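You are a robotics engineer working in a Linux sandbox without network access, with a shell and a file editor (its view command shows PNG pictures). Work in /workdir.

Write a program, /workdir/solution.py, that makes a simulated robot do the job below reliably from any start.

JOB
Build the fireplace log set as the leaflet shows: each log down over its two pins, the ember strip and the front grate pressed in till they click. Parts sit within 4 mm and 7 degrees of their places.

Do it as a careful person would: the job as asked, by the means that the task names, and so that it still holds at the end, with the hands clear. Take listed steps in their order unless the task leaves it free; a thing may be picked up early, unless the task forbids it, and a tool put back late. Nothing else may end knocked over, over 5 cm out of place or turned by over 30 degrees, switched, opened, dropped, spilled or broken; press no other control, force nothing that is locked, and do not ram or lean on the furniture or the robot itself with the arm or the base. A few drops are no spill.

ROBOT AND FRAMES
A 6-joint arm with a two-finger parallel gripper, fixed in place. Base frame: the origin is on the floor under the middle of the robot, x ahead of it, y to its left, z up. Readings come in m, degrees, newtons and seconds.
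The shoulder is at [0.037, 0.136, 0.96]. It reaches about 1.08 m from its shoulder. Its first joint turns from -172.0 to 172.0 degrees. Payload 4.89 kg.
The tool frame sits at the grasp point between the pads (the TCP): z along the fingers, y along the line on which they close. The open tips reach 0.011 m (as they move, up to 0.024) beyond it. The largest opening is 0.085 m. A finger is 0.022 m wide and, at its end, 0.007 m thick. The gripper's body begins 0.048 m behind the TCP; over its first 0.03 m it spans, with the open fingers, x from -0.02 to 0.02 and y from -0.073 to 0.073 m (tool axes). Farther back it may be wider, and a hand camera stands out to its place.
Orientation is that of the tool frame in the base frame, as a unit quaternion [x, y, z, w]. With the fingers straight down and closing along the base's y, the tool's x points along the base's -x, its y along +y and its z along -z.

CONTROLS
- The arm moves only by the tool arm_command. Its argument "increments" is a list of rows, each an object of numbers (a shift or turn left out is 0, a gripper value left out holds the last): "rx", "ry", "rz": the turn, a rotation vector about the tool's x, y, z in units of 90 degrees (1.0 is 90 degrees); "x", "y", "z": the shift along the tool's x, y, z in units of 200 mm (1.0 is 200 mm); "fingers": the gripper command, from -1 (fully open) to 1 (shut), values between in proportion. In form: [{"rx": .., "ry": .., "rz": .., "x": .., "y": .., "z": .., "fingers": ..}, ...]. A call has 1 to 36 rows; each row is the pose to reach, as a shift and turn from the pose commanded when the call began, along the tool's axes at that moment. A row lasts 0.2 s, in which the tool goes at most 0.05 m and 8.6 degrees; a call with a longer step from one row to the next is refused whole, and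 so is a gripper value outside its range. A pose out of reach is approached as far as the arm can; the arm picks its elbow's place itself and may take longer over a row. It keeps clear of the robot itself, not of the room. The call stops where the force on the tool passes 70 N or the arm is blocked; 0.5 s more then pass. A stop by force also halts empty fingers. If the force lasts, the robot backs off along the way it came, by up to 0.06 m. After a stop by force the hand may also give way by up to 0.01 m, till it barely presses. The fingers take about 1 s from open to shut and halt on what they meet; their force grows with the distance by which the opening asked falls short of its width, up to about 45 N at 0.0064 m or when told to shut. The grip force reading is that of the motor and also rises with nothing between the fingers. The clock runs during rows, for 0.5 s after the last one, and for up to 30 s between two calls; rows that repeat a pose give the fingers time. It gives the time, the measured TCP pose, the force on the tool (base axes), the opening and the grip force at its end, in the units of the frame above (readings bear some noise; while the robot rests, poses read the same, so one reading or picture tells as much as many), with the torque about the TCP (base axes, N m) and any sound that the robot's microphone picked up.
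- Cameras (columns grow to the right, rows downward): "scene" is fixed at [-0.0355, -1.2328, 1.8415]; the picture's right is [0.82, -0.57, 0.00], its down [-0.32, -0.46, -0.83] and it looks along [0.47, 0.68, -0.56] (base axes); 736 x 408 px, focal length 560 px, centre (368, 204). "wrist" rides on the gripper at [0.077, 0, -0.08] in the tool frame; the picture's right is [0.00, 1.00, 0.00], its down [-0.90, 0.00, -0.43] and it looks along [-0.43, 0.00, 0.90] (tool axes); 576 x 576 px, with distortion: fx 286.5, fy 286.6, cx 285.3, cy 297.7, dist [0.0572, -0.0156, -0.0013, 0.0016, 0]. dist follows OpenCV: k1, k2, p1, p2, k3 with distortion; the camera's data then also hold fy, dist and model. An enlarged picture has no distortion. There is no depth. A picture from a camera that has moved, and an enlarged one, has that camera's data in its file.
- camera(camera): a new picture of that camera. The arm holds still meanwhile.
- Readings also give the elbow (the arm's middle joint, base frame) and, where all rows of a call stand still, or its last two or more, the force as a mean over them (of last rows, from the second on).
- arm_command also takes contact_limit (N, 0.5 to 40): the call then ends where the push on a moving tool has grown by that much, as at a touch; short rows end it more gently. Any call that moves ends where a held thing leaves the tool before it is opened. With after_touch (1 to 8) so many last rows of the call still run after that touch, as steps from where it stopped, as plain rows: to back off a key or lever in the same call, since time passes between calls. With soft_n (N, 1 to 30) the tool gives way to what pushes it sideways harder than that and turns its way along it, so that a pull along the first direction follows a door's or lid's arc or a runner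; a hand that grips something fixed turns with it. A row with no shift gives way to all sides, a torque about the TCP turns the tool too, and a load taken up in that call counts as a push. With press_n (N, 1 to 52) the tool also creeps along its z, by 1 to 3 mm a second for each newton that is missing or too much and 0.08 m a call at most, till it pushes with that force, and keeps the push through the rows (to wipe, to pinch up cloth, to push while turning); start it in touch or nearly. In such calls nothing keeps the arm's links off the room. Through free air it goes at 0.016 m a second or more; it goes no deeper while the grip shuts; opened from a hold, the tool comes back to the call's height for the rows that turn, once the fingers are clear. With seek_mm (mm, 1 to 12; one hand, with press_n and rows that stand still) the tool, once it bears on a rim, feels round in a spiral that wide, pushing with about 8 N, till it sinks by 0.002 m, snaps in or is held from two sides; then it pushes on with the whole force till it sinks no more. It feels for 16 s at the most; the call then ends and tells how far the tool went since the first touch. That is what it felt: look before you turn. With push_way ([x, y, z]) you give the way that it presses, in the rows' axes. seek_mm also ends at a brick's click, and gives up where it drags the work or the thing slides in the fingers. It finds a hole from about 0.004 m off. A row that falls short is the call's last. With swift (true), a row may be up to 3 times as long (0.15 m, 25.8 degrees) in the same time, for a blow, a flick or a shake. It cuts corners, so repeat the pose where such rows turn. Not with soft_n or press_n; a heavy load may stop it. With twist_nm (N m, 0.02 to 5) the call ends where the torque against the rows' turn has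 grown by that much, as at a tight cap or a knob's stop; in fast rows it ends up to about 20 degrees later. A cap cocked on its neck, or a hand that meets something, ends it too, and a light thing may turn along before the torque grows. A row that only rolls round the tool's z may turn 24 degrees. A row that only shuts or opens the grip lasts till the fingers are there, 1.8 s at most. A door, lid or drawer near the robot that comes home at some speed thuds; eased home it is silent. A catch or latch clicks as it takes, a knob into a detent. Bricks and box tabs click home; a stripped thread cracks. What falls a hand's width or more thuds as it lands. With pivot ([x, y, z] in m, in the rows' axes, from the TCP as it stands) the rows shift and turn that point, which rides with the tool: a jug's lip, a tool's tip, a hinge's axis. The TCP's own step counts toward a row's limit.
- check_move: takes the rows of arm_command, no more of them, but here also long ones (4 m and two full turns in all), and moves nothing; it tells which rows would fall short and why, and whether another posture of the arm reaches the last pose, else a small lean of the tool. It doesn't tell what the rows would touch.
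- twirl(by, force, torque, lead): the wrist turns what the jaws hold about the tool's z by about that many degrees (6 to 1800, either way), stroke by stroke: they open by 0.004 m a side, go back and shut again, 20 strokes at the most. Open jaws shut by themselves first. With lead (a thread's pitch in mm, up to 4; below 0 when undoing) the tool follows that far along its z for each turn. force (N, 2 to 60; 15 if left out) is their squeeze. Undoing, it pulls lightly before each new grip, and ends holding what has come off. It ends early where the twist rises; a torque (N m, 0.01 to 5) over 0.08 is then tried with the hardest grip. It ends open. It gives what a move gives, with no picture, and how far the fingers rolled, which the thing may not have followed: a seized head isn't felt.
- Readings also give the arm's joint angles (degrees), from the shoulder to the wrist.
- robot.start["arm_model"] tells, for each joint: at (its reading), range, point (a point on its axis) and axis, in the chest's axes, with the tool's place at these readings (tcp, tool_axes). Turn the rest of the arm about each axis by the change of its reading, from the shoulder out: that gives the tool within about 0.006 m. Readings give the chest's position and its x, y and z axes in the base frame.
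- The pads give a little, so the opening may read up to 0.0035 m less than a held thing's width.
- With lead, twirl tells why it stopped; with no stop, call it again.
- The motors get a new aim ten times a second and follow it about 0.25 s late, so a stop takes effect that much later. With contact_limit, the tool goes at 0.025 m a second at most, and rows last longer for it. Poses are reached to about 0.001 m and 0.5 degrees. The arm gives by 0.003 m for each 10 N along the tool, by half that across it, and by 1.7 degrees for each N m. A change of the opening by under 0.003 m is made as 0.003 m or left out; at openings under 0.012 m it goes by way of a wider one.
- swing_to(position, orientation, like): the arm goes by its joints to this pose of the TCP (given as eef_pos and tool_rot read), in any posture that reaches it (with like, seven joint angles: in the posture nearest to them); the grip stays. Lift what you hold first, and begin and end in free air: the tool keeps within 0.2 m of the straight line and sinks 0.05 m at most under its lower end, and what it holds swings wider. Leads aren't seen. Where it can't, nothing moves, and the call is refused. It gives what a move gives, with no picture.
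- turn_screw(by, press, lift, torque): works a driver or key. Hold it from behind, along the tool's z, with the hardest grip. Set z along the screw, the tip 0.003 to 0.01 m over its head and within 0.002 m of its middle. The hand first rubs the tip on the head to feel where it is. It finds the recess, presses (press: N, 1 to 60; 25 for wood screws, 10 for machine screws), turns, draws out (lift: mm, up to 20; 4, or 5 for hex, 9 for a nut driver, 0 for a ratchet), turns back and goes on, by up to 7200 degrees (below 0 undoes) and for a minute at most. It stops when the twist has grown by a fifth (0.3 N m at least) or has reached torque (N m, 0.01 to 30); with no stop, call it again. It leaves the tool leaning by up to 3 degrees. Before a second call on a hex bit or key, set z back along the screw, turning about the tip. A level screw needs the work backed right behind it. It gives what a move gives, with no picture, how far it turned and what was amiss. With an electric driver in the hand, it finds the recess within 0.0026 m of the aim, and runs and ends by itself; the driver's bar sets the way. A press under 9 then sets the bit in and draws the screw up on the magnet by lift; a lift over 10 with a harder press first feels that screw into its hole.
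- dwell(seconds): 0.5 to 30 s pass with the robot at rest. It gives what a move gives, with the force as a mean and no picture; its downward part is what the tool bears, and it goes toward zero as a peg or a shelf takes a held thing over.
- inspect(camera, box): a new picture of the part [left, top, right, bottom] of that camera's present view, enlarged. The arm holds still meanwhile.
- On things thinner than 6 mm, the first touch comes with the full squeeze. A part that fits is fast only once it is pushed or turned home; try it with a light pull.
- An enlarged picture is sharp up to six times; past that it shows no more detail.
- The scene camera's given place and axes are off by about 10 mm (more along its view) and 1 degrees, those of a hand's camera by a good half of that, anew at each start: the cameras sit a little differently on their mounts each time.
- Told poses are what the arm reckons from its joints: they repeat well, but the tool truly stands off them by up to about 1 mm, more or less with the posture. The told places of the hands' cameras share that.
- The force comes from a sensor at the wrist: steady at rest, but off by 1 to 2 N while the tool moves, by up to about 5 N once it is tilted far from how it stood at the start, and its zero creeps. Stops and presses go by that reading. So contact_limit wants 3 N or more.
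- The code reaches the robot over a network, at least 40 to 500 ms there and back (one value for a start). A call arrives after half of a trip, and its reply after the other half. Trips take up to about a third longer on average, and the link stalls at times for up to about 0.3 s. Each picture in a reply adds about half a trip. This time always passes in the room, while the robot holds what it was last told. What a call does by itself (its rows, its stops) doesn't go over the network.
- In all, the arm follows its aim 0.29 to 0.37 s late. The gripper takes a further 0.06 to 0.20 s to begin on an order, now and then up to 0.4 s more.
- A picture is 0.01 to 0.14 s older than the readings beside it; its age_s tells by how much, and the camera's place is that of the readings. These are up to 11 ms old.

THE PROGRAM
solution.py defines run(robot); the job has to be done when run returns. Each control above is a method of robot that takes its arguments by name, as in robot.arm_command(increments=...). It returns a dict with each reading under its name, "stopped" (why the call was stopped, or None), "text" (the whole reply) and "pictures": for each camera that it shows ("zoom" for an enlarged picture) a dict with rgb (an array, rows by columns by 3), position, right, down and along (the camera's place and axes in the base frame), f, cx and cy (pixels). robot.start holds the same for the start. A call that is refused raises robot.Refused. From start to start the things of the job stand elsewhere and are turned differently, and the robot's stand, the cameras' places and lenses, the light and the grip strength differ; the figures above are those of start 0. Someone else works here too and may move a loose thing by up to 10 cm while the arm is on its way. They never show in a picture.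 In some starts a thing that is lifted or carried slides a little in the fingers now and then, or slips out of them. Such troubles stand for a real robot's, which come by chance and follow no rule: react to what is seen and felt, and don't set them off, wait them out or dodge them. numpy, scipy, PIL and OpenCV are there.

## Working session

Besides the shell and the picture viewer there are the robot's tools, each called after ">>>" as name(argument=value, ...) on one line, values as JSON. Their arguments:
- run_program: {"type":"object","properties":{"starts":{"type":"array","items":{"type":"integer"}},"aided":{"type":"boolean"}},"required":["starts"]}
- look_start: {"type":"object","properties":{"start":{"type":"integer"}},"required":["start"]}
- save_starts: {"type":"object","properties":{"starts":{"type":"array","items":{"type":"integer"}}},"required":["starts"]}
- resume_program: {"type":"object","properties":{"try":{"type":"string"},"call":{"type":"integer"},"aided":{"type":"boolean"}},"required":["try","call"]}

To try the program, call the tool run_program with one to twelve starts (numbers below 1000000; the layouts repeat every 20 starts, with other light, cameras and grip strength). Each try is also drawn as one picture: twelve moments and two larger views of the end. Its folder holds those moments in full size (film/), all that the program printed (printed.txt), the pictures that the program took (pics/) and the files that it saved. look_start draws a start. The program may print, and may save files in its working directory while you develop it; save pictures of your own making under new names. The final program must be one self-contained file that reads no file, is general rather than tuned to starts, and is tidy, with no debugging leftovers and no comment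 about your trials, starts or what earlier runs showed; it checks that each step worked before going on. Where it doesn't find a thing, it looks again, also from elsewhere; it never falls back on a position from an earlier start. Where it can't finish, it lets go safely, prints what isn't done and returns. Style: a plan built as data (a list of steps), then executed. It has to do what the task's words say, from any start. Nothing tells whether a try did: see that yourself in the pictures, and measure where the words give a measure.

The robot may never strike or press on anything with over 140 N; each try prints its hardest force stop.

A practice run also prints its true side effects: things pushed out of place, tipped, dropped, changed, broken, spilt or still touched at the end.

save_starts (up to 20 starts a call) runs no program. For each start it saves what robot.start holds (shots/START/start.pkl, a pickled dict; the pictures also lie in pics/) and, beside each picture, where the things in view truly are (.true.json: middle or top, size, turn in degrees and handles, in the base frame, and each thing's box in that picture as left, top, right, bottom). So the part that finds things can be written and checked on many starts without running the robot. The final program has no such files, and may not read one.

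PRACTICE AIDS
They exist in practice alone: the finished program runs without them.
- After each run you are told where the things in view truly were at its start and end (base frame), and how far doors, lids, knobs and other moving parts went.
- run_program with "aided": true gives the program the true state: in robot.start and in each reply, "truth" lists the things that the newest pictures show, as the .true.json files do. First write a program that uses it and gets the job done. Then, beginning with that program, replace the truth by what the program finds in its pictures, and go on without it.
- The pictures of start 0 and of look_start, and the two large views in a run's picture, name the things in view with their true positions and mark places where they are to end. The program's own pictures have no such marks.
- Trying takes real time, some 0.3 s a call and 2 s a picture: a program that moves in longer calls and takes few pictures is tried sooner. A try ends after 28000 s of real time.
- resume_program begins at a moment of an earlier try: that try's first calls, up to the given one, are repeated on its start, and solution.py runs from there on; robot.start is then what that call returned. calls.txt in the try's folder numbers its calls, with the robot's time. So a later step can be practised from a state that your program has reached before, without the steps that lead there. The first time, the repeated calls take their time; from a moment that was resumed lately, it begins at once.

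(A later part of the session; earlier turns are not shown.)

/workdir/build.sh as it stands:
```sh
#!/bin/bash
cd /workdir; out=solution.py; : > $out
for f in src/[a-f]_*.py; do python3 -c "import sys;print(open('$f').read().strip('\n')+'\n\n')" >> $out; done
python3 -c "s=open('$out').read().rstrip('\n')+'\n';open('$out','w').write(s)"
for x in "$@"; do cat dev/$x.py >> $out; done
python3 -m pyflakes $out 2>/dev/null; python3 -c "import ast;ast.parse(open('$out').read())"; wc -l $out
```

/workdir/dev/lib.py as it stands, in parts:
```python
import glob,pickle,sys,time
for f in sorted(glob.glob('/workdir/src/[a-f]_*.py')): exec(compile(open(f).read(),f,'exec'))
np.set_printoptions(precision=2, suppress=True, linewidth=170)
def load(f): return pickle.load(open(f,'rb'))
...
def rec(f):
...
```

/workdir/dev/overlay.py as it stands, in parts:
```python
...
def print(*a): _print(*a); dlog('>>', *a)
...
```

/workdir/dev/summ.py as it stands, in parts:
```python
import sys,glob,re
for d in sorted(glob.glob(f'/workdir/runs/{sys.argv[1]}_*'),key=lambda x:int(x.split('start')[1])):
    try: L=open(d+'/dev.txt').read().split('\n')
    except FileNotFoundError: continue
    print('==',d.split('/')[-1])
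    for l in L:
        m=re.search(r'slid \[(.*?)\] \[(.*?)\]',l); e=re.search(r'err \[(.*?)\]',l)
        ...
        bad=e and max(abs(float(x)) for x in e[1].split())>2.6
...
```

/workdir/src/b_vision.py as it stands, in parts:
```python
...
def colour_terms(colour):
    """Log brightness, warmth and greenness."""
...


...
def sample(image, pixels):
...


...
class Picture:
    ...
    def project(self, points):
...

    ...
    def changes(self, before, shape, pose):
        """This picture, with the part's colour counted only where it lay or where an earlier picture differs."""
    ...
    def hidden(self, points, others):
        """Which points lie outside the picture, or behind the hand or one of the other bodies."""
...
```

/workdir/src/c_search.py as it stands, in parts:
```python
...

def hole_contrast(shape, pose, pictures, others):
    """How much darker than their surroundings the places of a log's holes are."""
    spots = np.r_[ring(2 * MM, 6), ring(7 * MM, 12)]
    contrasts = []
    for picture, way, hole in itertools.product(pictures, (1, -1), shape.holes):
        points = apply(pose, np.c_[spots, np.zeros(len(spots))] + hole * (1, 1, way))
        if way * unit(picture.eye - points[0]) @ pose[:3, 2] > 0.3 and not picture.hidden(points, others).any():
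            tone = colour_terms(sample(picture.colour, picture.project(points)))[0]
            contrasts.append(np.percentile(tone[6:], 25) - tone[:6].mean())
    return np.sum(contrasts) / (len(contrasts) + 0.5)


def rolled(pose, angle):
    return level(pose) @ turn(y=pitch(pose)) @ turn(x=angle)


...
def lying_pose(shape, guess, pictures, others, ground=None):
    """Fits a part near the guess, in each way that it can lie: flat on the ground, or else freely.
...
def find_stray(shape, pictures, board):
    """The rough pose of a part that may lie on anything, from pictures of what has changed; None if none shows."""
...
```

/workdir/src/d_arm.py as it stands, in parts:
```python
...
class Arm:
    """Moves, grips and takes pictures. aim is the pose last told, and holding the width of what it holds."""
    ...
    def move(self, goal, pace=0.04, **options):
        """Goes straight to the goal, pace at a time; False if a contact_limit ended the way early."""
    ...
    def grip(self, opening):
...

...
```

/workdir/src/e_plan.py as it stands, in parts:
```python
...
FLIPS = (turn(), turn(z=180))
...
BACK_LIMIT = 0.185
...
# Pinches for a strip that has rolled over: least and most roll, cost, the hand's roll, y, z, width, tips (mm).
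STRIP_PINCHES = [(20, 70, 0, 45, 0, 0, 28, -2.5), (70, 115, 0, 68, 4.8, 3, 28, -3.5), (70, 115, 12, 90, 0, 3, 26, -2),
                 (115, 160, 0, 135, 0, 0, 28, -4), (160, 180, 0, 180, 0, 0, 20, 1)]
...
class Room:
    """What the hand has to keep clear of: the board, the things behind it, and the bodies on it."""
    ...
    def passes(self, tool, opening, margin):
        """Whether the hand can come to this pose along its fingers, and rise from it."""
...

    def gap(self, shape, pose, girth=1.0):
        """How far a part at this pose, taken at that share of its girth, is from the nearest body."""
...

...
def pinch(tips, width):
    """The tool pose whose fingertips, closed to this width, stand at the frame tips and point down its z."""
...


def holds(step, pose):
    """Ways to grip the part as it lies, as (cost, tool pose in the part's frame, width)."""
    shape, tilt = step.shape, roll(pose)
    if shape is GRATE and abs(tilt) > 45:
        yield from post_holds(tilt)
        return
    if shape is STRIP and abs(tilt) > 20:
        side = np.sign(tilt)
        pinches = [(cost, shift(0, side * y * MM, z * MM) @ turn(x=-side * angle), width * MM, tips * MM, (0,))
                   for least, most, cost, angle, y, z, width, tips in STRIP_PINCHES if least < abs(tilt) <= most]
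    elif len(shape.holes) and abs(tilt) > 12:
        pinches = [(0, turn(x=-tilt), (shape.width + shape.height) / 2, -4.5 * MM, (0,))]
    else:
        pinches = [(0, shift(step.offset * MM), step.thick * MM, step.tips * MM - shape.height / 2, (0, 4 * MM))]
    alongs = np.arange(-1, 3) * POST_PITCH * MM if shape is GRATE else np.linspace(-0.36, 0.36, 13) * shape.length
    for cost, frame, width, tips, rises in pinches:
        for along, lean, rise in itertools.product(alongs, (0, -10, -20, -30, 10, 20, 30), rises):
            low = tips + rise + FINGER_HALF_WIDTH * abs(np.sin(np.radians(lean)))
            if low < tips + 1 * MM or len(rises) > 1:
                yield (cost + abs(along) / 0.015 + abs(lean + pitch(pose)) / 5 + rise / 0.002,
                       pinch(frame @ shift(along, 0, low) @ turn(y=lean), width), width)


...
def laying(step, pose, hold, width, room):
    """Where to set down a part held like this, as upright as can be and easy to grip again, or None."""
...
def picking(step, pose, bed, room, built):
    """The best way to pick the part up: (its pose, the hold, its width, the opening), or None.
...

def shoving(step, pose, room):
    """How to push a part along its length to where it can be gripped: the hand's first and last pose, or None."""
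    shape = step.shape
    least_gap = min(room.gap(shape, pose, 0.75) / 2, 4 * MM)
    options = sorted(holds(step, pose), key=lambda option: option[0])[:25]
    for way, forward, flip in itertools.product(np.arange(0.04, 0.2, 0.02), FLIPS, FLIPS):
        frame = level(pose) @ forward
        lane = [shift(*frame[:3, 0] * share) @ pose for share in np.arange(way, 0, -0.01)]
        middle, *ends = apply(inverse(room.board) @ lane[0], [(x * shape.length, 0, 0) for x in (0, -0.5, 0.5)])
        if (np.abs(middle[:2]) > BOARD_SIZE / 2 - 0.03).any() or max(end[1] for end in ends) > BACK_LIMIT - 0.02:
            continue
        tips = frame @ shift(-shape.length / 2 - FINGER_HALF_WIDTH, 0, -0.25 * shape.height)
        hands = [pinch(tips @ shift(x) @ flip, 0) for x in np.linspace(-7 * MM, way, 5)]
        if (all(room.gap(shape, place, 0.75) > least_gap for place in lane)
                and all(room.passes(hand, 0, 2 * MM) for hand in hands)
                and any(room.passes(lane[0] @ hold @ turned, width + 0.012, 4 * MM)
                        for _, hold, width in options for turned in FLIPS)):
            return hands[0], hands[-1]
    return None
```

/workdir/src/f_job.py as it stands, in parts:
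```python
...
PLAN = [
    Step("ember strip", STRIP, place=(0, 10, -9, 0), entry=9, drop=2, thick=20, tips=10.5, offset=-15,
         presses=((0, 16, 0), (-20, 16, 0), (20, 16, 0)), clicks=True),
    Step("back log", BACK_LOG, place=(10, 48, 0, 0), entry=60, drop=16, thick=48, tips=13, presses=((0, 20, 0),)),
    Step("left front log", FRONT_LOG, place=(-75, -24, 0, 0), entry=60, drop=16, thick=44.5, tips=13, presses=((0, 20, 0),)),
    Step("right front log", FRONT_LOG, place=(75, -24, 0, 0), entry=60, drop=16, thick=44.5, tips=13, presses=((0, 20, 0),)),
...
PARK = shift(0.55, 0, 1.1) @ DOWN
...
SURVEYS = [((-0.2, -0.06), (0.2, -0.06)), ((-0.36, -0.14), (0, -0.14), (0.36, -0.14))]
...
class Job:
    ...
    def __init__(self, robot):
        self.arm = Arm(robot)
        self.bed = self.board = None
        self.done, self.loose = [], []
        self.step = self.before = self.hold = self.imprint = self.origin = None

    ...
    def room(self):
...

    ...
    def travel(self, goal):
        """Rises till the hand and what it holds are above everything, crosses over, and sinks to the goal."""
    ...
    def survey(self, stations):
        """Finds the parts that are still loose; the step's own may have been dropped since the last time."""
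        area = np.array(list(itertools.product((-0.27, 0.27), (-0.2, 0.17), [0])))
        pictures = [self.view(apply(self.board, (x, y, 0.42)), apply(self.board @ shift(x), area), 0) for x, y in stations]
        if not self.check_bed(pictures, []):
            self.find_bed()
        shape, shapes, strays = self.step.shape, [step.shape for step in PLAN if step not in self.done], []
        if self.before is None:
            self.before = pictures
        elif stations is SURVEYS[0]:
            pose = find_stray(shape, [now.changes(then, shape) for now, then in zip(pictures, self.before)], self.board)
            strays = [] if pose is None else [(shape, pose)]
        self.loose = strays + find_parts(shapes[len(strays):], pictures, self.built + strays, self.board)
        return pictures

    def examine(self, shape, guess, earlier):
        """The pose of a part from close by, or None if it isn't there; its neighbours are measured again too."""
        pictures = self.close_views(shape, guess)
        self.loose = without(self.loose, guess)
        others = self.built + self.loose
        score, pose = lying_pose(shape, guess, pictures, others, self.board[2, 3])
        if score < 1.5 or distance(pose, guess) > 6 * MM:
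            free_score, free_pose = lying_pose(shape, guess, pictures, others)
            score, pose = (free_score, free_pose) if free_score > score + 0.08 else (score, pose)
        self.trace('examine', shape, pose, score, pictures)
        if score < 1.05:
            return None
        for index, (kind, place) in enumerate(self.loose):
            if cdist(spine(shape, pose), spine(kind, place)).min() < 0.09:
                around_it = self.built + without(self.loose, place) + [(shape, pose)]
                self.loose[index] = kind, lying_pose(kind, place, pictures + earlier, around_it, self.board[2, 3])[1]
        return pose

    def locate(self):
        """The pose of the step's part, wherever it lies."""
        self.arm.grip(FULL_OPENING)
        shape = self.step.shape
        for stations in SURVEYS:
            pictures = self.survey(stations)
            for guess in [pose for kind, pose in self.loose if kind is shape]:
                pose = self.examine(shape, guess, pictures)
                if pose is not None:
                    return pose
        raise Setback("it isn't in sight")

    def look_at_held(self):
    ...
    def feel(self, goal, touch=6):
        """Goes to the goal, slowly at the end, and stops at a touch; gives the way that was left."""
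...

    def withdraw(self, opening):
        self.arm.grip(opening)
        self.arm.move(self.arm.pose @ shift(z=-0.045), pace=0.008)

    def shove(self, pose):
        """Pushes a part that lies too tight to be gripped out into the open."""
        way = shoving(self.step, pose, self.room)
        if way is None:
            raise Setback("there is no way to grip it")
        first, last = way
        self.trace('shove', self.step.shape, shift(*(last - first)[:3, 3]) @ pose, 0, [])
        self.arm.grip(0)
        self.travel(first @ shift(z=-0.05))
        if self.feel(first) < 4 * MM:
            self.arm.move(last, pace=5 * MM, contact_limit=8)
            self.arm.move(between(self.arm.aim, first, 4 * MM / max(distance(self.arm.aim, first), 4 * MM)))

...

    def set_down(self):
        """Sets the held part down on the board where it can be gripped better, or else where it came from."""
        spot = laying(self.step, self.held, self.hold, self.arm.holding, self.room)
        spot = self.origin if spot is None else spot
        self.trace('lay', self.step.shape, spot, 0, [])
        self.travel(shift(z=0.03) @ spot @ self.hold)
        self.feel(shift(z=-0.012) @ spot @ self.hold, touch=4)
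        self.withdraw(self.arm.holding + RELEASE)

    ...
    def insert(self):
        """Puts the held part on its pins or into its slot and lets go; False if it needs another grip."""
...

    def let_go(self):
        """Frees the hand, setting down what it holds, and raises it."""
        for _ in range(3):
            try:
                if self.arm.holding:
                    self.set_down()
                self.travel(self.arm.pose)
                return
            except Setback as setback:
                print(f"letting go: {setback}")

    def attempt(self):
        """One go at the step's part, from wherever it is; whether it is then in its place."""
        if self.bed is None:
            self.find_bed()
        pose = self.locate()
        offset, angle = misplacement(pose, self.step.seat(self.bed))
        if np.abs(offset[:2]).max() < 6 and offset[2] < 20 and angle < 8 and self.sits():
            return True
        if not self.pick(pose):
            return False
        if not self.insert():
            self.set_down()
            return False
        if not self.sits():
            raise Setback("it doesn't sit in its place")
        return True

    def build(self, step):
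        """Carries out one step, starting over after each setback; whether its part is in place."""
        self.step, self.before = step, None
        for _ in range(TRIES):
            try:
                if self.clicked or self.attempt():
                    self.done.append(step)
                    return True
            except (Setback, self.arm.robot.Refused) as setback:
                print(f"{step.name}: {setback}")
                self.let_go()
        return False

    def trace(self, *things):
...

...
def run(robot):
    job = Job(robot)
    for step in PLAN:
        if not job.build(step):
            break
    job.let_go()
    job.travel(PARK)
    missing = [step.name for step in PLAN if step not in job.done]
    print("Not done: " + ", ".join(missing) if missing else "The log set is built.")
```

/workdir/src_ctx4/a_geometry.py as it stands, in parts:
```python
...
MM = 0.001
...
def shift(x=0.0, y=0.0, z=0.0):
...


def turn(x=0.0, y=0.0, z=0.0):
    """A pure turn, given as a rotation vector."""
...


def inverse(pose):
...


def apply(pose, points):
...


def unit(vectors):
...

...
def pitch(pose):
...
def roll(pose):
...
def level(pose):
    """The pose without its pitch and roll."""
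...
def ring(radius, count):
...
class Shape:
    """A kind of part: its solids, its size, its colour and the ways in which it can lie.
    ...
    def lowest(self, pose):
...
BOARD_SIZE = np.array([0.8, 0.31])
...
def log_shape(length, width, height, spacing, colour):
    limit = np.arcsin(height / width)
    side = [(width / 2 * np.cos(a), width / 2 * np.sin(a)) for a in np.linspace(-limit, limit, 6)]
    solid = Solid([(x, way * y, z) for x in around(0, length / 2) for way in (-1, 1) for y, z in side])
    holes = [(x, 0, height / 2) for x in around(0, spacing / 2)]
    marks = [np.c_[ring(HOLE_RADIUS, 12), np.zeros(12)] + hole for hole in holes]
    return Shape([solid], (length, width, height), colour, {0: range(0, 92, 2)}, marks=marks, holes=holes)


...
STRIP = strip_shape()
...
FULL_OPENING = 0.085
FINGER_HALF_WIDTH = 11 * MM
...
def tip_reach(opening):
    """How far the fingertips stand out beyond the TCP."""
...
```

```bash
cd /workdir; cat > dev/sub.py <<'E'
def sub(f,a,b,n=1):
    s=open(f).read(); assert s.count(a)==n,(f,a,s.count(a)); open(f,'w').write(s.replace(a,b))
def swap(f,start,end,new):
    s=open(f).read(); i=s.index(start); j=len(s) if end is None else s.index(end,i); open(f,'w').write(s[:i]+new+s[j:])
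a,b,c,d,e,f=('/workdir/src/'+x for x in('a_geometry.py','b_vision.py','c_search.py','d_arm.py','e_plan.py','f_job.py'))
E
cd dev; python3 - <<'E'
from sub import *
sub(a,"""    return Shape([solid], (length, width, height), colour, {0: range(0, 92, 2)}, marks=marks, holes=holes)
""","""    tips = {0: range(0, 24, 2), 47: range(24, 70, 2), 90: range(70, 112, 2), 133: range(112, 158, 2)}
    return Shape([solid], (length, width, height), colour, tips, marks=marks, holes=holes)
""")
swap(c,"def hole_contrast(","def rolled(",'''def hole_tones(shape, pose, pictures, others, spots):
    """For each hole of a log that shows: 1 on its top or -1 on its underside, and the tones at spots (mm) around it."""
    spots = np.insert(spots * MM, 2, 0, axis=-1)
    for picture, face, hole in itertools.product(pictures, (1, -1), shape.holes):
        points = apply(pose, spots + hole * (1, 1, face))
        flat = points.reshape(-1, 3)
        if face * unit(picture.eye - flat[0]) @ pose[:3, 2] > 0.3 and not picture.hidden(flat, others).any():
            yield face, colour_terms(sample(picture.colour, picture.project(points)))[0]


def hole_contrast(shape, pose, pictures, others):
    """How much darker than their surroundings the places of a log's holes are."""
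    contrasts = [np.percentile(tone[6:], 25) - tone[:6].mean()
                 for _, tone in hole_tones(shape, pose, pictures, others, np.r_[ring(2, 6), ring(7, 12)])]
    return np.sum(contrasts) / (len(contrasts) + 0.5)


def upside_down(shape, pose, pictures, others):
    """Whether a log lies the other way up than this pose has it; the holes in its underside are countersunk."""
    middles = np.mgrid[-1.5:2:0.5, -1.5:2:0.5].reshape(2, -1).T
    spots = middles[:, None, None] + [ring(5.25, 24), ring(6.25, 24)]
    return sum(face * np.sign(np.abs(np.median(tone[:, 1] - tone[:, 0], axis=1)).max() - 0.085)
               for face, tone in hole_tones(shape, pose, pictures, others, spots)) > 0


''')
sub(e,"""    elif len(shape.holes) and abs(tilt) > 12:
        pinches = [(0, turn(x=-tilt), (shape.width + shape.height) / 2, -4.5 * MM, (0,))]
    else:
        pinches = [(0, shift(step.offset * MM), step.thick * MM, step.tips * MM - shape.height / 2, (0, 4 * MM))]
""","""    elif len(shape.holes) and abs(tilt) > 12:
        pinches = [(0, turn(x=-tilt), (shape.width + shape.height) / 2, -4.5 * MM, (0, 4, 8))]
    else:
        rises = (0, 4, 8, 11) if len(shape.holes) else (0, 4)
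        pinches = [(0, shift(step.offset * MM), step.thick * MM, step.tips * MM - shape.height / 2, rises)]
""")
sub(e,"""            low = tips + rise + FINGER_HALF_WIDTH * abs(np.sin(np.radians(lean)))
            if low < tips + 1 * MM or len(rises) > 1:
                yield (cost + abs(along) / 0.015 + abs(lean + pitch(pose)) / 5 + rise / 0.002,
""","""            low = tips + rise * MM + FINGER_HALF_WIDTH * abs(np.sin(np.radians(lean)))
            if lean == 0 or len(rises) > 1:
                yield (cost + abs(along) / 0.015 + abs(lean + pitch(pose)) / 5 + rise / 2 + 4 * max(rise - 4, 0),
""")
swap(e,"def shoving(",None,'''def strokes(shape, pose):
    """Ways to push a part: along it with the shut fingers, or else sideways with one of the open fingers.

    Each is the fingertips' frame at the touch, the opening, the way of the push and its length.
    """
    frames = [level(pose) @ flip for flip in FLIPS]
    for length, frame in itertools.product(np.arange(0.04, 0.2, 0.02), frames):
        yield frame @ shift(-shape.length / 2 - FINGER_HALF_WIDTH, 0, -0.25 * shape.height), 0, frame[:3, 0], length
    for height, frame in itertools.product(np.arange(0, 0.02, 2 * MM), frames):
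        points = apply(inverse(frame) @ pose, shape.skin)
        if points[:, 2].max() > height + 3.5 * MM:
            side = points[points[:, 2] >= height, 1].min()
            yield frame @ shift(0, side + FULL_OPENING / 2, height), FULL_OPENING, frame[:3, 1], 0.025


def shoving(step, pose, room):
    """How to push a part to where it can be gripped: the hand's first and last pose and its opening, or None."""
    shape = step.shape
    least_gap = min(room.gap(shape, pose, 0.75) / 2, 4 * MM)
    options = sorted(holds(step, pose), key=lambda option: option[0])[:25]
    for (tips, opening, way, length), flip in itertools.product(strokes(shape, pose), FLIPS):
        lane = [shift(*way * share) @ pose for share in np.arange(length, 0, -0.01)]
        middle, *ends = apply(inverse(room.board) @ lane[0], [(x * shape.length, 0, 0) for x in (0, -0.5, 0.5)])
        if (np.abs(middle[:2]) > BOARD_SIZE / 2 - 0.03).any() or max(end[1] for end in ends) > BACK_LIMIT - 0.02:
            continue
        hands = [pinch(shift(*way * share) @ tips @ flip, opening) for share in np.linspace(-(3 if opening else 7) * MM, length, 5)]
        if (all(room.gap(shape, place, 0.75) > least_gap for place in lane)
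                and all(room.passes(hand, opening, 1.5 * MM) for hand in hands)
                and any(room.passes(lane[0] @ hold @ turned, width + 0.012, 4 * MM)
                        for _, hold, width in options for turned in FLIPS)):
            return hands[0], hands[-1], opening
    return None
''')
sub(f,"""        if self.before is None:
            self.before = pictures
        elif stations is SURVEYS[0]:
            pose = find_stray(shape, [now.changes(then, shape) for now, then in zip(pictures, self.before)], self.board)
""","""        if stations in self.before:
            earlier, place = self.before[stations]
            pose = find_stray(shape, [now.changes(then, shape, place) for now, then in zip(pictures, earlier)], self.board)
""")
sub(f,"""                if pose is not None:
                    return pose
        raise""","""                if pose is not None:
                    self.before.setdefault(stations, (pictures, pose))
                    return pose
        raise""")
sub(f,"self.step, self.before = step, None","self.step, self.before = step, {}")
sub(f,"""        self.trace('examine', shape, pose, score, pictures)
""","""        if upside_down(shape, pose, pictures, others):
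            pose = pose @ turn(x=180)
        self.trace('examine', shape, pose, score, pictures)
""")
sub(f,"""        first, last = way
""","""        first, last, opening = way
""")
sub(f,"""        self.arm.grip(0)
        self.travel(first @ shift(z=-0.05))
        if self.feel(first) < 4 * MM:
            self.arm.move(last, pace=5 * MM, contact_limit=8)
""","""        self.arm.grip(opening)
        self.travel(first @ shift(z=-0.05))
        if self.feel(first) < 4 * MM:
            self.arm.move(last, pace=3 * MM, contact_limit=12, soft_n=2)
""")
sub(f,"""        if not self.insert():
            self.set_down()
""","""        perched = abs(self.step.shape.lowest(pose) - self.board[2, 3]) > 5 * MM
        if (perched and self.free_spot() is not None) or not self.insert():
            self.set_down()
""")
sub(f,"""    def set_down(self):
        \"\"\"Sets the held part down on the board where it can be gripped better, or else where it came from.\"\"\"
        spot = laying(self.step, self.held, self.hold, self.arm.holding, self.room)
""","""    def free_spot(self):
        return laying(self.step, self.held, self.hold, self.arm.holding, self.room)

    def set_down(self):
        \"\"\"Sets the held part down on the board where it can be gripped better, or else where it came from.\"\"\"
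        spot = self.free_spot()
""")
sub(f,"""        \"\"\"One go at the step's part, from wherever it is; whether it is then in its place.\"\"\"
""","""        \"\"\"One go at the step's part, from wherever it is; whether it is then in its place.

        A part that was perched on something is first set down on the board, where it is measured better.
        \"\"\"
""")
swap(f,"    def let_go(self):","    def attempt(",'''    def let_go(self, goal=None):
        """Frees the hand, setting down what it holds, and raises it or takes it to the goal."""
        for _ in range(3):
            try:
                if self.arm.holding:
                    self.set_down()
                self.travel(self.arm.pose if goal is None else goal)
                return
            except self.troubles as trouble:
                print(f"letting go: {trouble}")

''')
sub(f,"except (Setback, self.arm.robot.Refused) as setback:\n                print(f\"{step.name}: {setback}\")","except self.troubles as trouble:\n                print(f\"{step.name}: {trouble}\")")
sub(f,"        self.arm = Arm(robot)\n","        self.arm, self.troubles = Arm(robot), (Setback, robot.Refused)\n")
sub(f,"    job.let_go()\n    job.travel(PARK)\n","    job.let_go(PARK)\n")
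E
cat > t25.py <<'E'
from lib import *
rows=load('logrows.pkl')
def meas(shape,pose,pictures,others):
    middles = np.mgrid[-1.5:2:0.5, -1.5:2:0.5].reshape(2, -1).T
    spots = middles[:, None, None] + [ring(5.25, 24), ring(6.25, 24)]
    return [np.abs(np.median(tone[:, 1] - tone[:, 0], axis=1)).max() for face, tone in hole_tones(shape, pose, pictures, others, spots)]
res=[]
for r in rows:
    d=rec(r[0]); o=d['built']+d['loose']; res.append((r,meas(d['shape'],d['pose'],d['P'],o),upside_down(d['shape'],d['pose'],d['P'],o)))
for n in ('back log','front log','birch log','charred log'):
    up=[np.median(m) for r,m,u in res if r[1]==n and r[2]<10 and abs(r[3])<10 and len(m)]
    print(n,len(up),np.round(np.percentile(up,[0,50,90,100])*100,1))
    for r,m,u in res:
        if r[1]==n and (r[2]>10 or u): print('   ',r[0][8:],r[2:],u,np.round(np.array(m)*100))
E
python3 t25.py; cat t11.py
```

```text
back log 28 [3.9 5.3 6.3 6.7]
    028_start110/145_examine.pkl (180, 90) False [2. 2.]
    028_start110/157_examine.pkl (180, 0) True [18. 25. 20. 24. 17. 19.]
front log 44 [4.9 5.7 6.1 6.2]
    028_start110/240_examine.pkl (133, -45) True [69. 60. 56. 56.]
    028_start110/268_examine.pkl (180, -1) True [79. 70. 80. 73. 80. 78.]
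    028_start110/331_examine.pkl (47, 16) False [12.  5.  4.  1.]
    028_start110/344_examine.pkl (47, -47) False [5. 6. 5. 7.]
    028_start116/179_examine.pkl (90, 84) True [38. 31.]
    028_start116/207_examine.pkl (133, 42) True [31. 33. 52. 49. 52. 54.]
    028_start116/235_examine.pkl (180, -3) True [64. 62. 66. 61. 66. 65.]
    028_start116/293_examine.pkl (47, -53) False [3. 5. 3. 4.]
    028_start116/311_examine.pkl (47, -51) False [5. 6. 7. 8.]
birch log 36 [2.2 4.2 4.8 5.1]
charred log 19 [2.9 3.5 4.7 5.1]
    028_start117/445_examine.pkl (180, -1) True [14. 17. 14. 14. 25. 17.]
from lib import *
import json
for s in ([int(a) for a in sys.argv[1:]] or range(20)):
    T={}
    for f in ('wrist','scene'):
        for g in glob.glob(f'../shots/{s}/pics/*{f}*.true.json'):
            J=json.load(open(g)); J=J if isinstance(J,list) else J.get('things',J)
            for t in J:
                if t['name'] in SH: T[(t['name'],tuple(t['centre']))]=t
    T=list(T.values())
    b=[t for t in T if t['name']=='log bed'][0]; bed=shift(*b['centre'][:2],.77)@turn(z=b['yaw']); board=bed@shift(z=-.02)
    for sign in (1,-1):
      loose=[]
      for t in T:
        sh=SH[t['name']]
        if sh is BED: continue
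        R=turn(z=t['yaw'])@turn(x=sign*t['tilt']); c=apply(R,(sh.corners.min(0)+sh.corners.max(0))/2)
        loose.append((sh,sh.set_on(shift(*(t['centre']-c))@R,.75)))
      built=[(BED,bed)]; out=[]; t0=time.time()
      for step in PLAN:
        cand=[p for sh,p in loose if sh is step.shape]
        if not cand: out.append('?'); continue
        pose=cand[0]; loose=without(loose,pose); txt=''
        for k in range(4):
            room=Room(board,built+loose); r=picking(step,pose,bed,room,Room(board,built))
            if r is None: txt+='NONE'; break
            ly,hold,w,op=r; y,l=split(ly@hold); way=seating(step,bed,hold,w,Room(board,built))
            tip=apply(hold,(0,0,tip_reach(w)))/MM
            txt+=f'[{tip[0]:.0f},{y:.0f},{np.linalg.norm(l):.0f}°,{(op-w)/2/MM:.0f}'
            if way: txt+=f'>{split(way[1]@hold)[0]:.0f},{way[2]/MM:.0f}]'; break
            q=laying(step,ly,hold,w,room); e=inverse(board)@q; y,l=split(q@hold)
            txt+=f' lay {e[0,3]/MM:.0f},{e[1,3]/MM:.0f},h{heading(e):.0f} r{roll(q):.0f} y{y:.0f} {np.linalg.norm(l):.0f}°]'
            pose=step.shape.set_on(level(q)@turn(x=roll(q) if abs(roll(q))>80 else 0),.75)
        out.append(txt); built.append((step.shape,step.seat(bed)))
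      print(s,sign,round(time.time()-t0,1),' '.join(out))
      if all(t['tilt']<5 for t in T): break
```

```bash
cd /workdir/dev; sed -i 's/axis=1)).max() - 0.085)/axis=1)).max() - 0.1)/' ../src/c_search.py; cat > t20.py <<'E'
from lib import *
for f,k in (('028_start109/058_examine',0),('028_start111/227_examine',1),('028_start108/058_examine',0),('028_start101/058_examine',0),('028_start114/058_examine',0)):
    d=rec(f'../runs/{f}.pkl'); board=level(d['bed'])@shift(z=-.02); room=Room(board,d['built']+d['loose']); step=PLAN[k]; shape=step.shape; pose=d['pose']
    if k==0 and '109' not in f:
        sc,pose=lying_pose(shape,shift(z=0.776-pose[2,3])@pose,d['P'],d['built']+d['loose']); e=inverse(d['bed'])@pose; print(round(sc,2),e[:3,3]/MM,roll(e))
    t=time.time(); r=picking(step,pose,d['bed'],room,Room(board,d['built']))
    if r is not None: print(f,'pick',apply(r[1],(0,0,tip_reach(r[2])))/MM,r[2:],time.time()-t)
    w=shoving(step,pose,room)
    print(f,None if w is None else ((inverse(d['bed'])@w[0])[:3,3]/MM,(inverse(d['bed'])@w[1])[:3,3]/MM,w[2]),time.time()-t)
E
python3 t20.py; python3 t11.py | cut -c1-230
```

```text
028_start109/058_examine (array([127.45, -90.25,   8.8 ]), array([ 20.46, -89.23,   8.77]), 0) 2.2271318435668945
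028_start111/227_examine pick [0.   0.   4.76] (0.048, 0.055) 0.8324124813079834
028_start111/227_examine (array([-331.88,    9.24,   12.09]), array([-359.85,   10.51,   12.09]), 0.085) 0.8920211791992188
1.79 [0.3  9.89 3.39] -56.097725537212945
028_start108/058_examine None 0.9296278953552246
1.94 [-0.14  6.61  6.11] -43.725876271558164
028_start101/058_examine pick [ 0.    1.77 -1.77] (0.028, 0.05) 0.34490060806274414
028_start101/058_examine (array([-0.14, 32.89, 16.07]), array([-0.13, 60.89, 16.08]), 0.085) 0.47032713890075684
1.93 [  0.57 -47.87   9.91] 0.9452014979022686
028_start114/058_examine pick [-15.    0.    0.5] (0.02, 0.041999999999999996) 0.055956363677978516
028_start114/058_examine (array([128.53, -50.63,  28.73]), array([ 81.54, -49.61,  28.72]), 0) 0.08046722412109375
0 1 0.8 [-15,-88,0°,11>-88,0] [0,2,0°,11>-88,2] [0,2,0°,11>-88,4] [0,2,0°,11>-88,4] [16,2,0°,11>-35,0] [0,5,0°,11>-24,0] [-30,2,0°,11>-88,0]
1 1 0.8 [-15,-90,0°,11>-90,0] [0,0,0°,11>-90,2] [0,0,0°,11>-90,4] [0,0,0°,11>-90,4] [0,0,0°,11>-37,0] [0,-20,0°,11>-26,0] [-30,0,0°,11>-90,0]
2 1 0.8 [-15,-88,0°,11>-88,0] [0,-8,0°,11>-88,2] [0,2,0°,11>-88,4] [0,2,0°,11>-88,4] [0,2,0°,11>-35,0] [0,2,0°,11>-24,0] [-30,2,0°,11>-88,0]
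3 1 0.8 [-15,-86,0°,11>-86,0] [0,4,0°,11>-86,2] [0,4,0°,11>-86,4] [0,4,0°,11>-86,4] [0,4,0°,11>-33,0] [0,4,0°,11>-22,0] [-30,4,0°,11>-86,0]
4 1 4.7 [-15,-91,0°,11>-91,0] [0,-1,0°,11>-91,2] [0,-1,0°,11>-91,4] [0,-1,0°,11>-91,4] [0,-1,0°,11>-38,0] [0,-1,0°,11>-27,0] [0,-101,40°,7 lay -220,-140,h180 r98 y-1 40°][-0,-1,50°,7 lay -220,-140,h180 r0 y-1 48°][-30,-91,0°,11>-9
4 -1 1.4 [-15,-91,0°,11>-91,0] [0,-1,0°,11>-91,2] [0,-1,0°,11>-91,4] [0,-1,0°,11>-91,4] [0,-1,0°,11>-38,0] [0,-1,0°,11>-27,0] [-0,79,50°,7 lay 300,-40,h45 r0 y44 48°][-30,-46,0°,11>-91,0]
5 1 1.9 [-15,-89,0°,11>-89,0] [0,1,0°,11>-89,2] [0,1,0°,11>-89,4] [0,1,0°,11>-89,4] [0,1,0°,11>-36,0] [0,1,0°,11>-25,0] [0,-89,40°,7 lay 260,-30,h45 r98 y-134 40°][-0,-134,50°,7 lay 300,-50,h45 r0 y-134 48°][-30,-44,0°,11>-89,0]
5 -1 1.2 [-15,-89,0°,11>-89,0] [0,1,0°,11>-89,2] [0,1,0°,11>-89,4] [0,1,0°,11>-89,4] [0,1,0°,11>-36,0] [0,1,0°,11>-25,0] [-0,91,50°,7 lay 300,-30,h45 r0 y46 48°][-30,-44,0°,11>-89,0]
6 1 0.8 [-15,-92,0°,11>-92,0] [0,-2,0°,11>-92,2] [0,-91,0°,11>-92,4] [0,-2,0°,11>-92,4] [0,-2,0°,11>-39,0] [0,-2,0°,11>-28,0] [-30,-2,0°,11>-92,0]
7 1 2.7 [-15,-87,0°,11>-87,0] [0,3,0°,11>-87,2] [0,3,0°,11>-87,4] [0,3,0°,11>-87,4] [49,-3,10°,3>-34,0] [0,3,0°,11>-23,0] [0,-70,40°,7 lay 260,-30,h45 r98 y-132 40°][-0,-132,50°,7 lay 280,-40,h45 r0 y-132 48°][-30,-42,0°,11>-87,0]
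7 -1 1.9 [-15,-87,0°,11>-87,0] [0,3,0°,11>-87,2] [0,3,0°,11>-87,4] [0,3,0°,11>-87,4] [49,-3,10°,3>-34,0] [0,3,0°,11>-23,0] [-0,110,50°,7 lay 300,-50,h45 r0 y48 48°][-30,-42,0°,11>-87,0]
8 1 0.8 [-15,-89,0°,11>-89,0] [0,1,0°,11>-89,2] [0,1,0°,11>-89,4] [0,1,0°,11>-89,4] [0,1,0°,11>-36,0] [0,1,0°,11>-25,0] [-30,1,0°,11>-89,0]
9 1 0.8 [-15,-91,0°,11>-91,0] [0,2,0°,11>-91,2] [0,-1,0°,11>-91,4] [0,-1,0°,11>-91,4] [0,-1,0°,11>-38,0] [0,-1,0°,11>-27,0] [-30,-1,0°,11>-91,0]
10 1 0.8 [-15,-89,0°,11>-89,0] [0,1,0°,11>-89,2] [0,1,0°,11>-89,4] [0,1,0°,11>-89,4] [0,1,0°,11>-36,0] [0,1,0°,11>-25,0] [-30,1,0°,11>-89,0]
11 1 0.8 [-15,-90,0°,11>-90,0] [0,0,0°,11>-90,2] [0,0,0°,11>-90,4] [0,0,0°,11>-90,4] [0,0,0°,11>-37,0] [0,0,0°,11>-26,0] [-30,0,0°,11>-90,0]
12 1 1.6 [0,-86,22°,11 lay -20,-130,h180 r28 y93 40°][-15,-87,0°,11>-87,0] [0,3,0°,11>-87,2] [0,3,0°,11>-87,4] [0,3,0°,11>-87,4] [0,3,0°,11>-34,0] [0,3,0°,11>-23,0] [-30,3,10°,11>-87,0]
12 -1 2.0 [0,-86,0°,3 lay -20,-120,h0 r-90 y-87 0°][0,-87,22°,8 lay -20,-130,h0 r-28 y-87 40°][-15,-87,0°,11>-87,0] [0,3,0°,11>-87,2] [0,3,0°,11>-87,4] [0,3,0°,11>-87,4] [0,3,0°,11>-34,0] [0,3,0°,11>-23,0] [-30,3,10°,11>-87,0]
13 1 1.4 [0,-77,22°,11 lay -20,-130,h180 r28 y91 40°][-15,-89,0°,11>-89,0] [0,1,0°,11>-89,2] [0,1,0°,11>-89,4] [0,1,0°,11>-89,4] [0,1,0°,11>-36,0] [0,1,0°,11>-25,0] [-30,1,0°,11>-89,0]
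13 -1 1.3 [0,-77,22°,11 lay -20,-130,h0 r-28 y-89 40°][-15,-89,0°,11>-89,0] [0,1,0°,11>-89,2] [0,1,0°,11>-89,4] [0,1,0°,11>-89,4] [0,1,0°,11>-36,0] [0,1,0°,11>-25,0] [-30,1,0°,11>-89,0]
14 1 0.8 [-15,-91,0°,11>-91,0] [0,-9,0°,11>-91,2] [0,-1,0°,11>-91,4] [0,-1,0°,11>-91,4] [0,-1,0°,11>-38,0] [0,-1,0°,11>-27,0] [-30,-1,0°,11>-91,0]
15 1 1.9 [0,-73,22°,11 lay -40,-130,h180 r28 y89 40°][-15,-91,0°,11>-91,0] [0,-1,0°,11>-91,2] [0,-1,0°,11>-91,4] [0,-1,0°,11>-91,4] [0,-1,0°,11>-38,0] [0,-1,0°,11>-27,0] [-0,74,50°,7 lay 360,-20,h90 r0 y-91 48°][-30,-1,0°,11>-91,0
15 -1 2.5 [0,-73,22°,11 lay -40,-130,h0 r-28 y-91 40°][-15,-91,0°,11>-91,0] [0,-1,0°,11>-91,2] [0,-1,0°,11>-91,4] [0,-1,0°,11>-91,4] [0,-1,0°,11>-38,0] [0,-1,0°,11>-27,0] [0,74,40°,7 lay 260,-30,h-135 r-98 y44 40°][-0,-136,50°,7 l
16 1 0.7 [-15,-90,0°,11>-90,0] [0,5,0°,11>-90,2] [0,0,0°,11>-90,4] [0,0,0°,11>-90,4] [0,0,0°,11>-37,0] [0,-23,0°,11>-26,0] [-30,0,0°,11>-90,0]
17 1 0.8 [-15,-86,0°,11>-86,0] [0,4,0°,11>-86,2] [0,4,0°,11>-86,4] [0,4,0°,11>-86,4] [0,4,0°,11>-33,0] [0,4,0°,11>-22,0] [-30,4,0°,11>-86,0]
18 1 0.8 [-15,-89,0°,11>-89,0] [0,1,0°,11>-89,2] [0,1,0°,11>-89,4] [0,1,0°,11>-89,4] [0,1,0°,11>-36,0] [0,1,0°,11>-25,0] [-30,1,0°,11>-89,0]
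19 1 0.8 [-15,-87,0°,11>-87,0] [0,3,0°,11>-87,2] [0,3,0°,11>-87,4] [0,3,0°,11>-87,4] [0,3,0°,11>-34,0] [0,3,0°,11>-23,0] [-30,3,0°,11>-87,0]
```

```bash
cd /workdir/dev; python3 - <<'E'
from sub import *
sub(e,"[(20, 70, 0, 45, 0, 0, 28, -2.5), (70, 115, 0,","[(70, 115, 0,")
sub(e,"if shape is STRIP and abs(tilt) > 20:","if shape is STRIP and abs(tilt) > 70:")
sub(e,"""    elif len(shape.holes) and abs(tilt) > 12:
""","""    elif shape is STRIP and abs(tilt) > 20:
        pinches = [(0, turn(x=-tilt), 28 * MM, -2.5 * MM, (0, 2))]
    elif len(shape.holes) and abs(tilt) > 12:
""")
E
python3 t20.py; cd ..; ./build.sh overlay
```

```text
028_start109/058_examine (array([127.45, -90.25,   8.8 ]), array([ 20.46, -89.23,   8.77]), 0) 2.0370800495147705
028_start111/227_examine pick [0.   0.   4.76] (0.048, 0.055) 0.8345346450805664
028_start111/227_examine (array([-331.88,    9.24,   12.09]), array([-359.85,   10.51,   12.09]), 0.085) 0.8973195552825928
1.79 [0.3  9.89 3.39] -56.097725537212945
028_start108/058_examine pick [ 0.    2.07 -1.39] (0.028, 0.05) 1.4620835781097412
028_start108/058_examine (array([ 0.28, 35.52, 13.35]), array([ 0.27, 63.52, 13.34]), 0.085) 1.5668449401855469
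1.94 [-0.14  6.61  6.11] -43.725876271558164
028_start101/058_examine pick [ 0.    1.73 -1.81] (0.028, 0.05) 1.4566965103149414
028_start101/058_examine (array([-0.14, 32.89, 16.07]), array([-0.13, 60.89, 16.08]), 0.085) 1.5983881950378418
1.93 [  0.57 -47.87   9.91] 0.9452014979022686
028_start114/058_examine pick [-15.    0.    0.5] (0.02, 0.041999999999999996) 0.06010556221008301
028_start114/058_examine (array([128.53, -50.63,  28.73]), array([ 81.54, -49.61,  28.72]), 0) 0.08713841438293457
1604 solution.py
```

>>> run_program(starts=[200,204,206,207,212,213,215,219])

```text
start 200: the program ran to its end; ended at 577 s after 302 calls; force stops 0; side effects: none; picture: runs/029_start200/film.png
truly, at the start (base frame, m): log bed middle [0.833, -0.056, 0.79], turned -88.0 degrees; back log middle [0.818, 0.293, 0.77], turned 2.0 degrees; front log middle [0.747, 0.205, 0.77], turned 2.0 degrees; front log middle [0.902, 0.202, 0.77], turned 2.0 degrees; birch log middle [0.872, -0.27, 0.764], turned 2.0 degrees; charred log middle [0.809, -0.321, 0.764], turned -175.0 degrees; ember strip middle [0.711, -0.062, 0.763], turned -88.0 degrees; front grate middle [0.848, -0.411, 0.776], turned 2.0 degrees
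truly, at the end (base frame, m): log bed middle [0.833, -0.057, 0.79], turned -88.0 degrees; back log middle [0.881, -0.065, 0.79], turned -88.0 degrees; front log middle [0.806, 0.017, 0.79], turned 94.0 degrees; front log middle [0.812, -0.132, 0.79], turned -88.0 degrees; birch log middle [0.842, 0.025, 0.824], turned -35.0 degrees; charred log middle [0.848, -0.113, 0.824], turned 156.0 degrees; ember strip middle [0.843, -0.056, 0.774], turned -88.0 degrees; front grate middle [0.77, -0.059, 0.787], turned -88.0 degrees
back log: it was moved
The log set is built.

start 204: the program ran to its end; ended at 647 s after 347 calls; force stops 0; side effects: none; picture: runs/029_start204/film.png
truly, at the start (base frame, m): log bed middle [0.814, -0.212, 0.79], turned -91.0 degrees; back log middle [0.818, 0.138, 0.77], turned -1.0 degrees; front log middle [0.742, 0.054, 0.77], turned -1.0 degrees; front log middle [0.897, 0.042, 0.77], turned -1.0 degrees; birch log middle [0.842, -0.427, 0.764], turned -1.0 degrees; charred log middle [0.781, -0.497, 0.764], turned -1.0 degrees; ember strip middle [0.692, -0.211, 0.763], turned -91.0 degrees; front grate middle [0.816, -0.583, 0.756], turned -11.0 degrees; plywood board middle [0.814, -0.212, 0.746], turned -91.0 degrees
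truly, at the end (base frame, m): log bed middle [0.814, -0.212, 0.79], turned -91.0 degrees; back log middle [0.862, -0.222, 0.79], turned -90.0 degrees; front log middle [0.789, -0.287, 0.79], turned 89.0 degrees; front log middle [0.791, -0.136, 0.79], turned -89.0 degrees; birch log middle [0.826, -0.13, 0.824], turned -37.0 degrees; charred log middle [0.826, -0.269, 0.824], turned -26.0 degrees; ember strip middle [0.824, -0.212, 0.774], turned -91.0 degrees; front grate middle [0.751, -0.211, 0.787], turned 90.0 degrees
The log set is built.

start 206: the program ran to its end; ended at 606 s after 307 calls; force stops 0; side effects: none; picture: runs/029_start206/film.png
truly, at the start (base frame, m): log bed middle [0.816, -0.162, 0.79], turned -92.0 degrees; back log middle [0.829, 0.188, 0.77], turned -2.0 degrees; front log middle [0.734, 0.09, 0.77], turned -91.0 degrees; front log middle [0.905, 0.09, 0.77], turned -2.0 degrees; birch log middle [0.839, -0.378, 0.764], turned -2.0 degrees; charred log middle [0.777, -0.446, 0.764], turned -2.0 degrees; ember strip middle [0.695, -0.158, 0.763], turned -92.0 degrees; front grate middle [0.804, -0.517, 0.776], turned -2.0 degrees; plywood board middle [0.816, -0.162, 0.746], turned -92.0 degrees
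truly, at the end (base frame, m): log bed middle [0.817, -0.162, 0.79], turned -92.0 degrees; back log middle [0.865, -0.173, 0.79], turned -92.0 degrees; front log middle [0.795, -0.087, 0.79], turned -91.0 degrees; front log middle [0.79, -0.237, 0.79], turned -92.0 degrees; birch log middle [0.831, -0.08, 0.824], turned -39.0 degrees; charred log middle [0.826, -0.22, 0.824], turned -28.0 degrees; ember strip middle [0.827, -0.163, 0.774], turned -92.0 degrees; front grate middle [0.754, -0.16, 0.787], turned -92.0 degrees
left front log: it was moved
The log set is built.

start 207: the program ran to its end; ended at 840 s after 397 calls; force stops 0; side effects: none; picture: runs/029_start207/film.png
truly, at the start (base frame, m): log bed middle [0.733, -0.177, 0.79], turned -87.0 degrees; back log middle [0.717, 0.173, 0.77], turned 3.0 degrees; front log middle [0.646, 0.084, 0.77], turned 3.0 degrees; front log middle [0.801, 0.082, 0.77], turned 3.0 degrees; birch log middle [0.758, -0.362, 0.764], turned -3.0 degrees; charred log middle [0.717, -0.463, 0.764], turned 3.0 degrees; ember strip middle [0.612, -0.183, 0.763], turned -87.0 degrees; front grate middle [0.737, -0.549, 0.756], turned 20.0 degrees
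truly, at the end (base frame, m): log bed middle [0.734, -0.177, 0.79], turned -87.0 degrees; back log middle [0.782, -0.184, 0.79], turned -87.0 degrees; front log middle [0.713, -0.253, 0.79], turned -87.0 degrees; front log middle [0.706, -0.103, 0.79], turned -86.0 degrees; birch log middle [0.741, -0.094, 0.824], turned -34.0 degrees; charred log middle [0.748, -0.234, 0.824], turned -24.0 degrees; ember strip middle [0.744, -0.177, 0.774], turned -87.0 degrees; front grate middle [0.671, -0.18, 0.787], turned -87.0 degrees; plywood board middle [0.734, -0.177, 0.746], turned -87.0 degrees
left front log: it slipped out of the fingers
The log set is built.

start 212: the program ran to its end; ended at 695 s after 320 calls; force stops 0; side effects: none; picture: runs/029_start212/film.png
truly, at the start (base frame, m): log bed middle [0.831, -0.172, 0.79], turned -87.0 degrees; back log middle [0.814, 0.177, 0.77], turned 3.0 degrees; front log middle [0.743, 0.089, 0.77], turned 3.0 degrees; front log middle [0.899, 0.086, 0.77], turned 3.0 degrees; birch log middle [0.871, -0.386, 0.764], turned 3.0 degrees; charred log middle [0.815, -0.459, 0.764], turned 3.0 degrees; ember strip middle [0.726, -0.169, 0.76], turned -86.0 degrees; front grate middle [0.848, -0.527, 0.776], turned 3.0 degrees
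truly, at the end (base frame, m): log bed middle [0.831, -0.173, 0.79], turned -87.0 degrees; back log middle [0.88, -0.18, 0.79], turned -87.0 degrees; front log middle [0.804, -0.099, 0.79], turned -86.0 degrees; front log middle [0.811, -0.248, 0.79], turned -87.0 degrees; birch log middle [0.84, -0.089, 0.824], turned -34.0 degrees; charred log middle [0.846, -0.229, 0.824], turned -23.0 degrees; ember strip middle [0.841, -0.172, 0.774], turned 93.0 degrees; front grate middle [0.769, -0.176, 0.787], turned -87.0 degrees
The log set is built.

start 213: the program ran to its end; ended at 671 s after 320 calls; force stops 0; side effects: none; picture: runs/029_start213/film.png
truly, at the start (base frame, m): log bed middle [0.764, -0.103, 0.79], turned -89.0 degrees; back log middle [0.756, 0.247, 0.77], turned 1.0 degrees; front log middle [0.683, 0.16, 0.77], turned 1.0 degrees; front log middle [0.838, 0.154, 0.77], turned 1.0 degrees; birch log middle [0.798, -0.317, 0.764], turned 1.0 degrees; charred log middle [0.74, -0.388, 0.764], turned 1.0 degrees; ember strip middle [0.636, -0.08, 0.76], turned -77.0 degrees; front grate middle [0.772, -0.458, 0.776], turned 1.0 degrees; plywood board middle [0.764, -0.103, 0.746], turned -89.0 degrees
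truly, at the end (base frame, m): log bed middle [0.764, -0.103, 0.79], turned -89.0 degrees; back log middle [0.813, -0.112, 0.79], turned -89.0 degrees; front log middle [0.741, -0.178, 0.79], turned -89.0 degrees; front log middle [0.738, -0.028, 0.79], turned -87.0 degrees; birch log middle [0.773, -0.02, 0.824], turned -36.0 degrees; charred log middle [0.776, -0.16, 0.824], turned -25.0 degrees; ember strip middle [0.774, -0.103, 0.774], turned 91.0 degrees; front grate middle [0.701, -0.104, 0.787], turned -89.0 degrees; plywood board middle [0.764, -0.103, 0.746], turned -89.0 degrees
The log set is built.

start 215: the program ran to its end; ended at 653 s after 350 calls; force stops 0; side effects: none; picture: runs/029_start215/film.png
truly, at the start (base frame, m): log bed middle [0.822, -0.104, 0.79], turned -91.0 degrees; back log middle [0.826, 0.246, 0.77], turned -1.0 degrees; front log middle [0.75, 0.162, 0.77], turned -1.0 degrees; front log middle [0.905, 0.15, 0.77], turned -1.0 degrees; birch log middle [0.85, -0.319, 0.764], turned -1.0 degrees; charred log middle [0.789, -0.388, 0.764], turned -1.0 degrees; ember strip middle [0.684, -0.062, 0.76], turned -73.0 degrees; front grate middle [0.811, -0.471, 0.756], turned 164.0 degrees
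truly, at the end (base frame, m): log bed middle [0.822, -0.104, 0.79], turned -91.0 degrees; back log middle [0.87, -0.114, 0.79], turned -91.0 degrees; front log middle [0.797, -0.179, 0.79], turned -91.0 degrees; front log middle [0.799, -0.029, 0.79], turned -89.0 degrees; birch log middle [0.835, -0.021, 0.824], turned -38.0 degrees; charred log middle [0.834, -0.161, 0.824], turned -26.0 degrees; ember strip middle [0.832, -0.104, 0.774], turned 89.0 degrees; front grate middle [0.759, -0.103, 0.787], turned 89.0 degrees
The log set is built.

start 219: the program ran to its end; ended at 647 s after 315 calls; force stops 0; side effects: none; picture: runs/029_start219/film.png
truly, at the start (base frame, m): log bed middle [0.821, -0.103, 0.79], turned -87.0 degrees; back log middle [0.805, 0.246, 0.77], turned 3.0 degrees; front log middle [0.734, 0.158, 0.77], turned 3.0 degrees; front log middle [0.889, 0.155, 0.77], turned 3.0 degrees; birch log middle [0.86, -0.317, 0.764], turned 3.0 degrees; charred log middle [0.804, -0.389, 0.764], turned 3.0 degrees; ember strip middle [0.699, -0.109, 0.763], turned -87.0 degrees; front grate middle [0.837, -0.458, 0.776], turned 3.0 degrees; plywood board middle [0.821, -0.103, 0.746], turned -87.0 degrees
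truly, at the end (base frame, m): log bed middle [0.821, -0.104, 0.79], turned -87.0 degrees; back log middle [0.869, -0.112, 0.79], turned -88.0 degrees; front log middle [0.801, -0.179, 0.79], turned -87.0 degrees; front log middle [0.794, -0.03, 0.79], turned -86.0 degrees; birch log middle [0.83, -0.021, 0.824], turned -35.0 degrees; charred log middle [0.835, -0.16, 0.824], turned -24.0 degrees; ember strip middle [0.831, -0.103, 0.774], turned -87.0 degrees; front grate middle [0.758, -0.106, 0.787], turned -87.0 degrees
back log: it slipped out of the fingers
The log set is built.
```

```bash
cd /workdir; python3 dev/summ.py 029; ls runs/029_start207; grep -h cpu runs/029_*/dev.txt | tr '\n' ' '
```

```text
== 029_start200
   >> back log: it was moved
   101 194s held back log 0.61 [ 9.7 48. 96.1] h0.1 p-0.1 r0.4 slid [-0.1 -0. -5.5] [ 0.4 -0.1 0. ] w48.4
== 029_start204
   256 473s held front grate 0.86 [362. 7.2 17.5] h79.7 p0.0 r99.0 slid [ 0. -0.4 5.1] [ 1. -0.1 0. ] w6.1
   256 473s lay front grate 0.00 [-218.1 -139.6 -11.1] h180.0 p0.0 r98.0 
   289 534s lay front grate 0.00 [-218.1 -139.6 -12.3] h-0.0 p-0.0 r0.0 
== 029_start206
   >> left front log: it was moved
== 029_start207
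    call 124 260.6 ['stopped in row 4: the held thing left the tool']
   >> left front log: it slipped out of the fingers
   147 312s lay front log 0.00 [-240. 70. 1.7] h90.0 p-0.0 r12.0 
   213 455s held front log 0.83 [ 75.5 -24.3 97.7] h0.2 p-0.2 r0.3 slid [ 0. 0. -2.8] [ 0.3 -0.2 0. ] w44.4
   311 652s held front grate 0.82 [363.1 -16.7 16.5] h107.1 p0.0 r96.7 slid [-0. -0.9 9. ] [-1.3 0.1 -0.1] w6.0
   311 652s lay front grate 0.00 [259.8 -30.3 -11.1] h44.9 p-0.0 r98.0 
   339 715s lay front grate 0.00 [279.8 -40.3 -12.2] h44.9 p-0.0 r-0.0 
== 029_start212
   45 93s lay ember strip 0.00 [ -20. -130. -6.3] h180.0 p-0.0 r30.0 
== 029_start213
   45 90s lay ember strip 0.00 [ -20. -130. -6.5] h180.0 p0.0 r28.0 
== 029_start215
   45 79s lay ember strip 0.00 [ -40. -130. -6.4] h180.0 p-0.0 r28.0 
   290 540s lay front grate 0.00 [302.6 -50.2 -12.3] h44.9 p0.0 r0.0 
== 029_start219
    call 87 177.5 ['stopped in row 8: the held thing left the tool']
   >> back log: it slipped out of the fingers
   116 241s held back log 0.63 [ 9.5 47.7 93.8] h0.1 p-0.4 r-0.1 slid [-0.2 -0. -5.6] [ 0.1 -0.1 0. ] w48.4
024_found.pkl
029_survey.pkl
035_examine.pkl
038_last.pkl
043_grasp.pkl
045_held.pkl
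049_held.pkl
072_survey.pkl
078_examine.pkl
081_last.pkl
086_grasp.pkl
088_held.pkl
091_held.pkl
102_seated.pkl
107_survey.pkl
113_examine.pkl
116_last.pkl
121_grasp.pkl
123_held.pkl
131_survey.pkl
137_examine.pkl
140_last.pkl
145_grasp.pkl
147_held.pkl
159_survey.pkl
165_examine.pkl
168_last.pkl
173_grasp.pkl
175_held.pkl
178_held.pkl
189_seated.pkl
194_survey.pkl
200_examine.pkl
203_last.pkl
208_grasp.pkl
210_held.pkl
213_held.pkl
224_seated.pkl
229_survey.pkl
235_examine.pkl
238_last.pkl
243_grasp.pkl
245_held.pkl
248_held.pkl
257_seated.pkl
262_survey.pkl
268_examine.pkl
271_last.pkl
276_grasp.pkl
278_held.pkl
281_held.pkl
290_seated.pkl
295_survey.pkl
301_examine.pkl
304_last.pkl
309_grasp.pkl
311_held.pkl
323_survey.pkl
329_examine.pkl
332_last.pkl
337_grasp.pkl
339_held.pkl
351_survey.pkl
357_examine.pkl
360_last.pkl
365_grasp.pkl
367_held.pkl
371_held.pkl
calls.txt
dev.txt
film
film.png
pics
printed.txt
solution.py
cpu 67 cpu 75 cpu 66 cpu 94 cpu 67 cpu 69 cpu 73 cpu 68 
```

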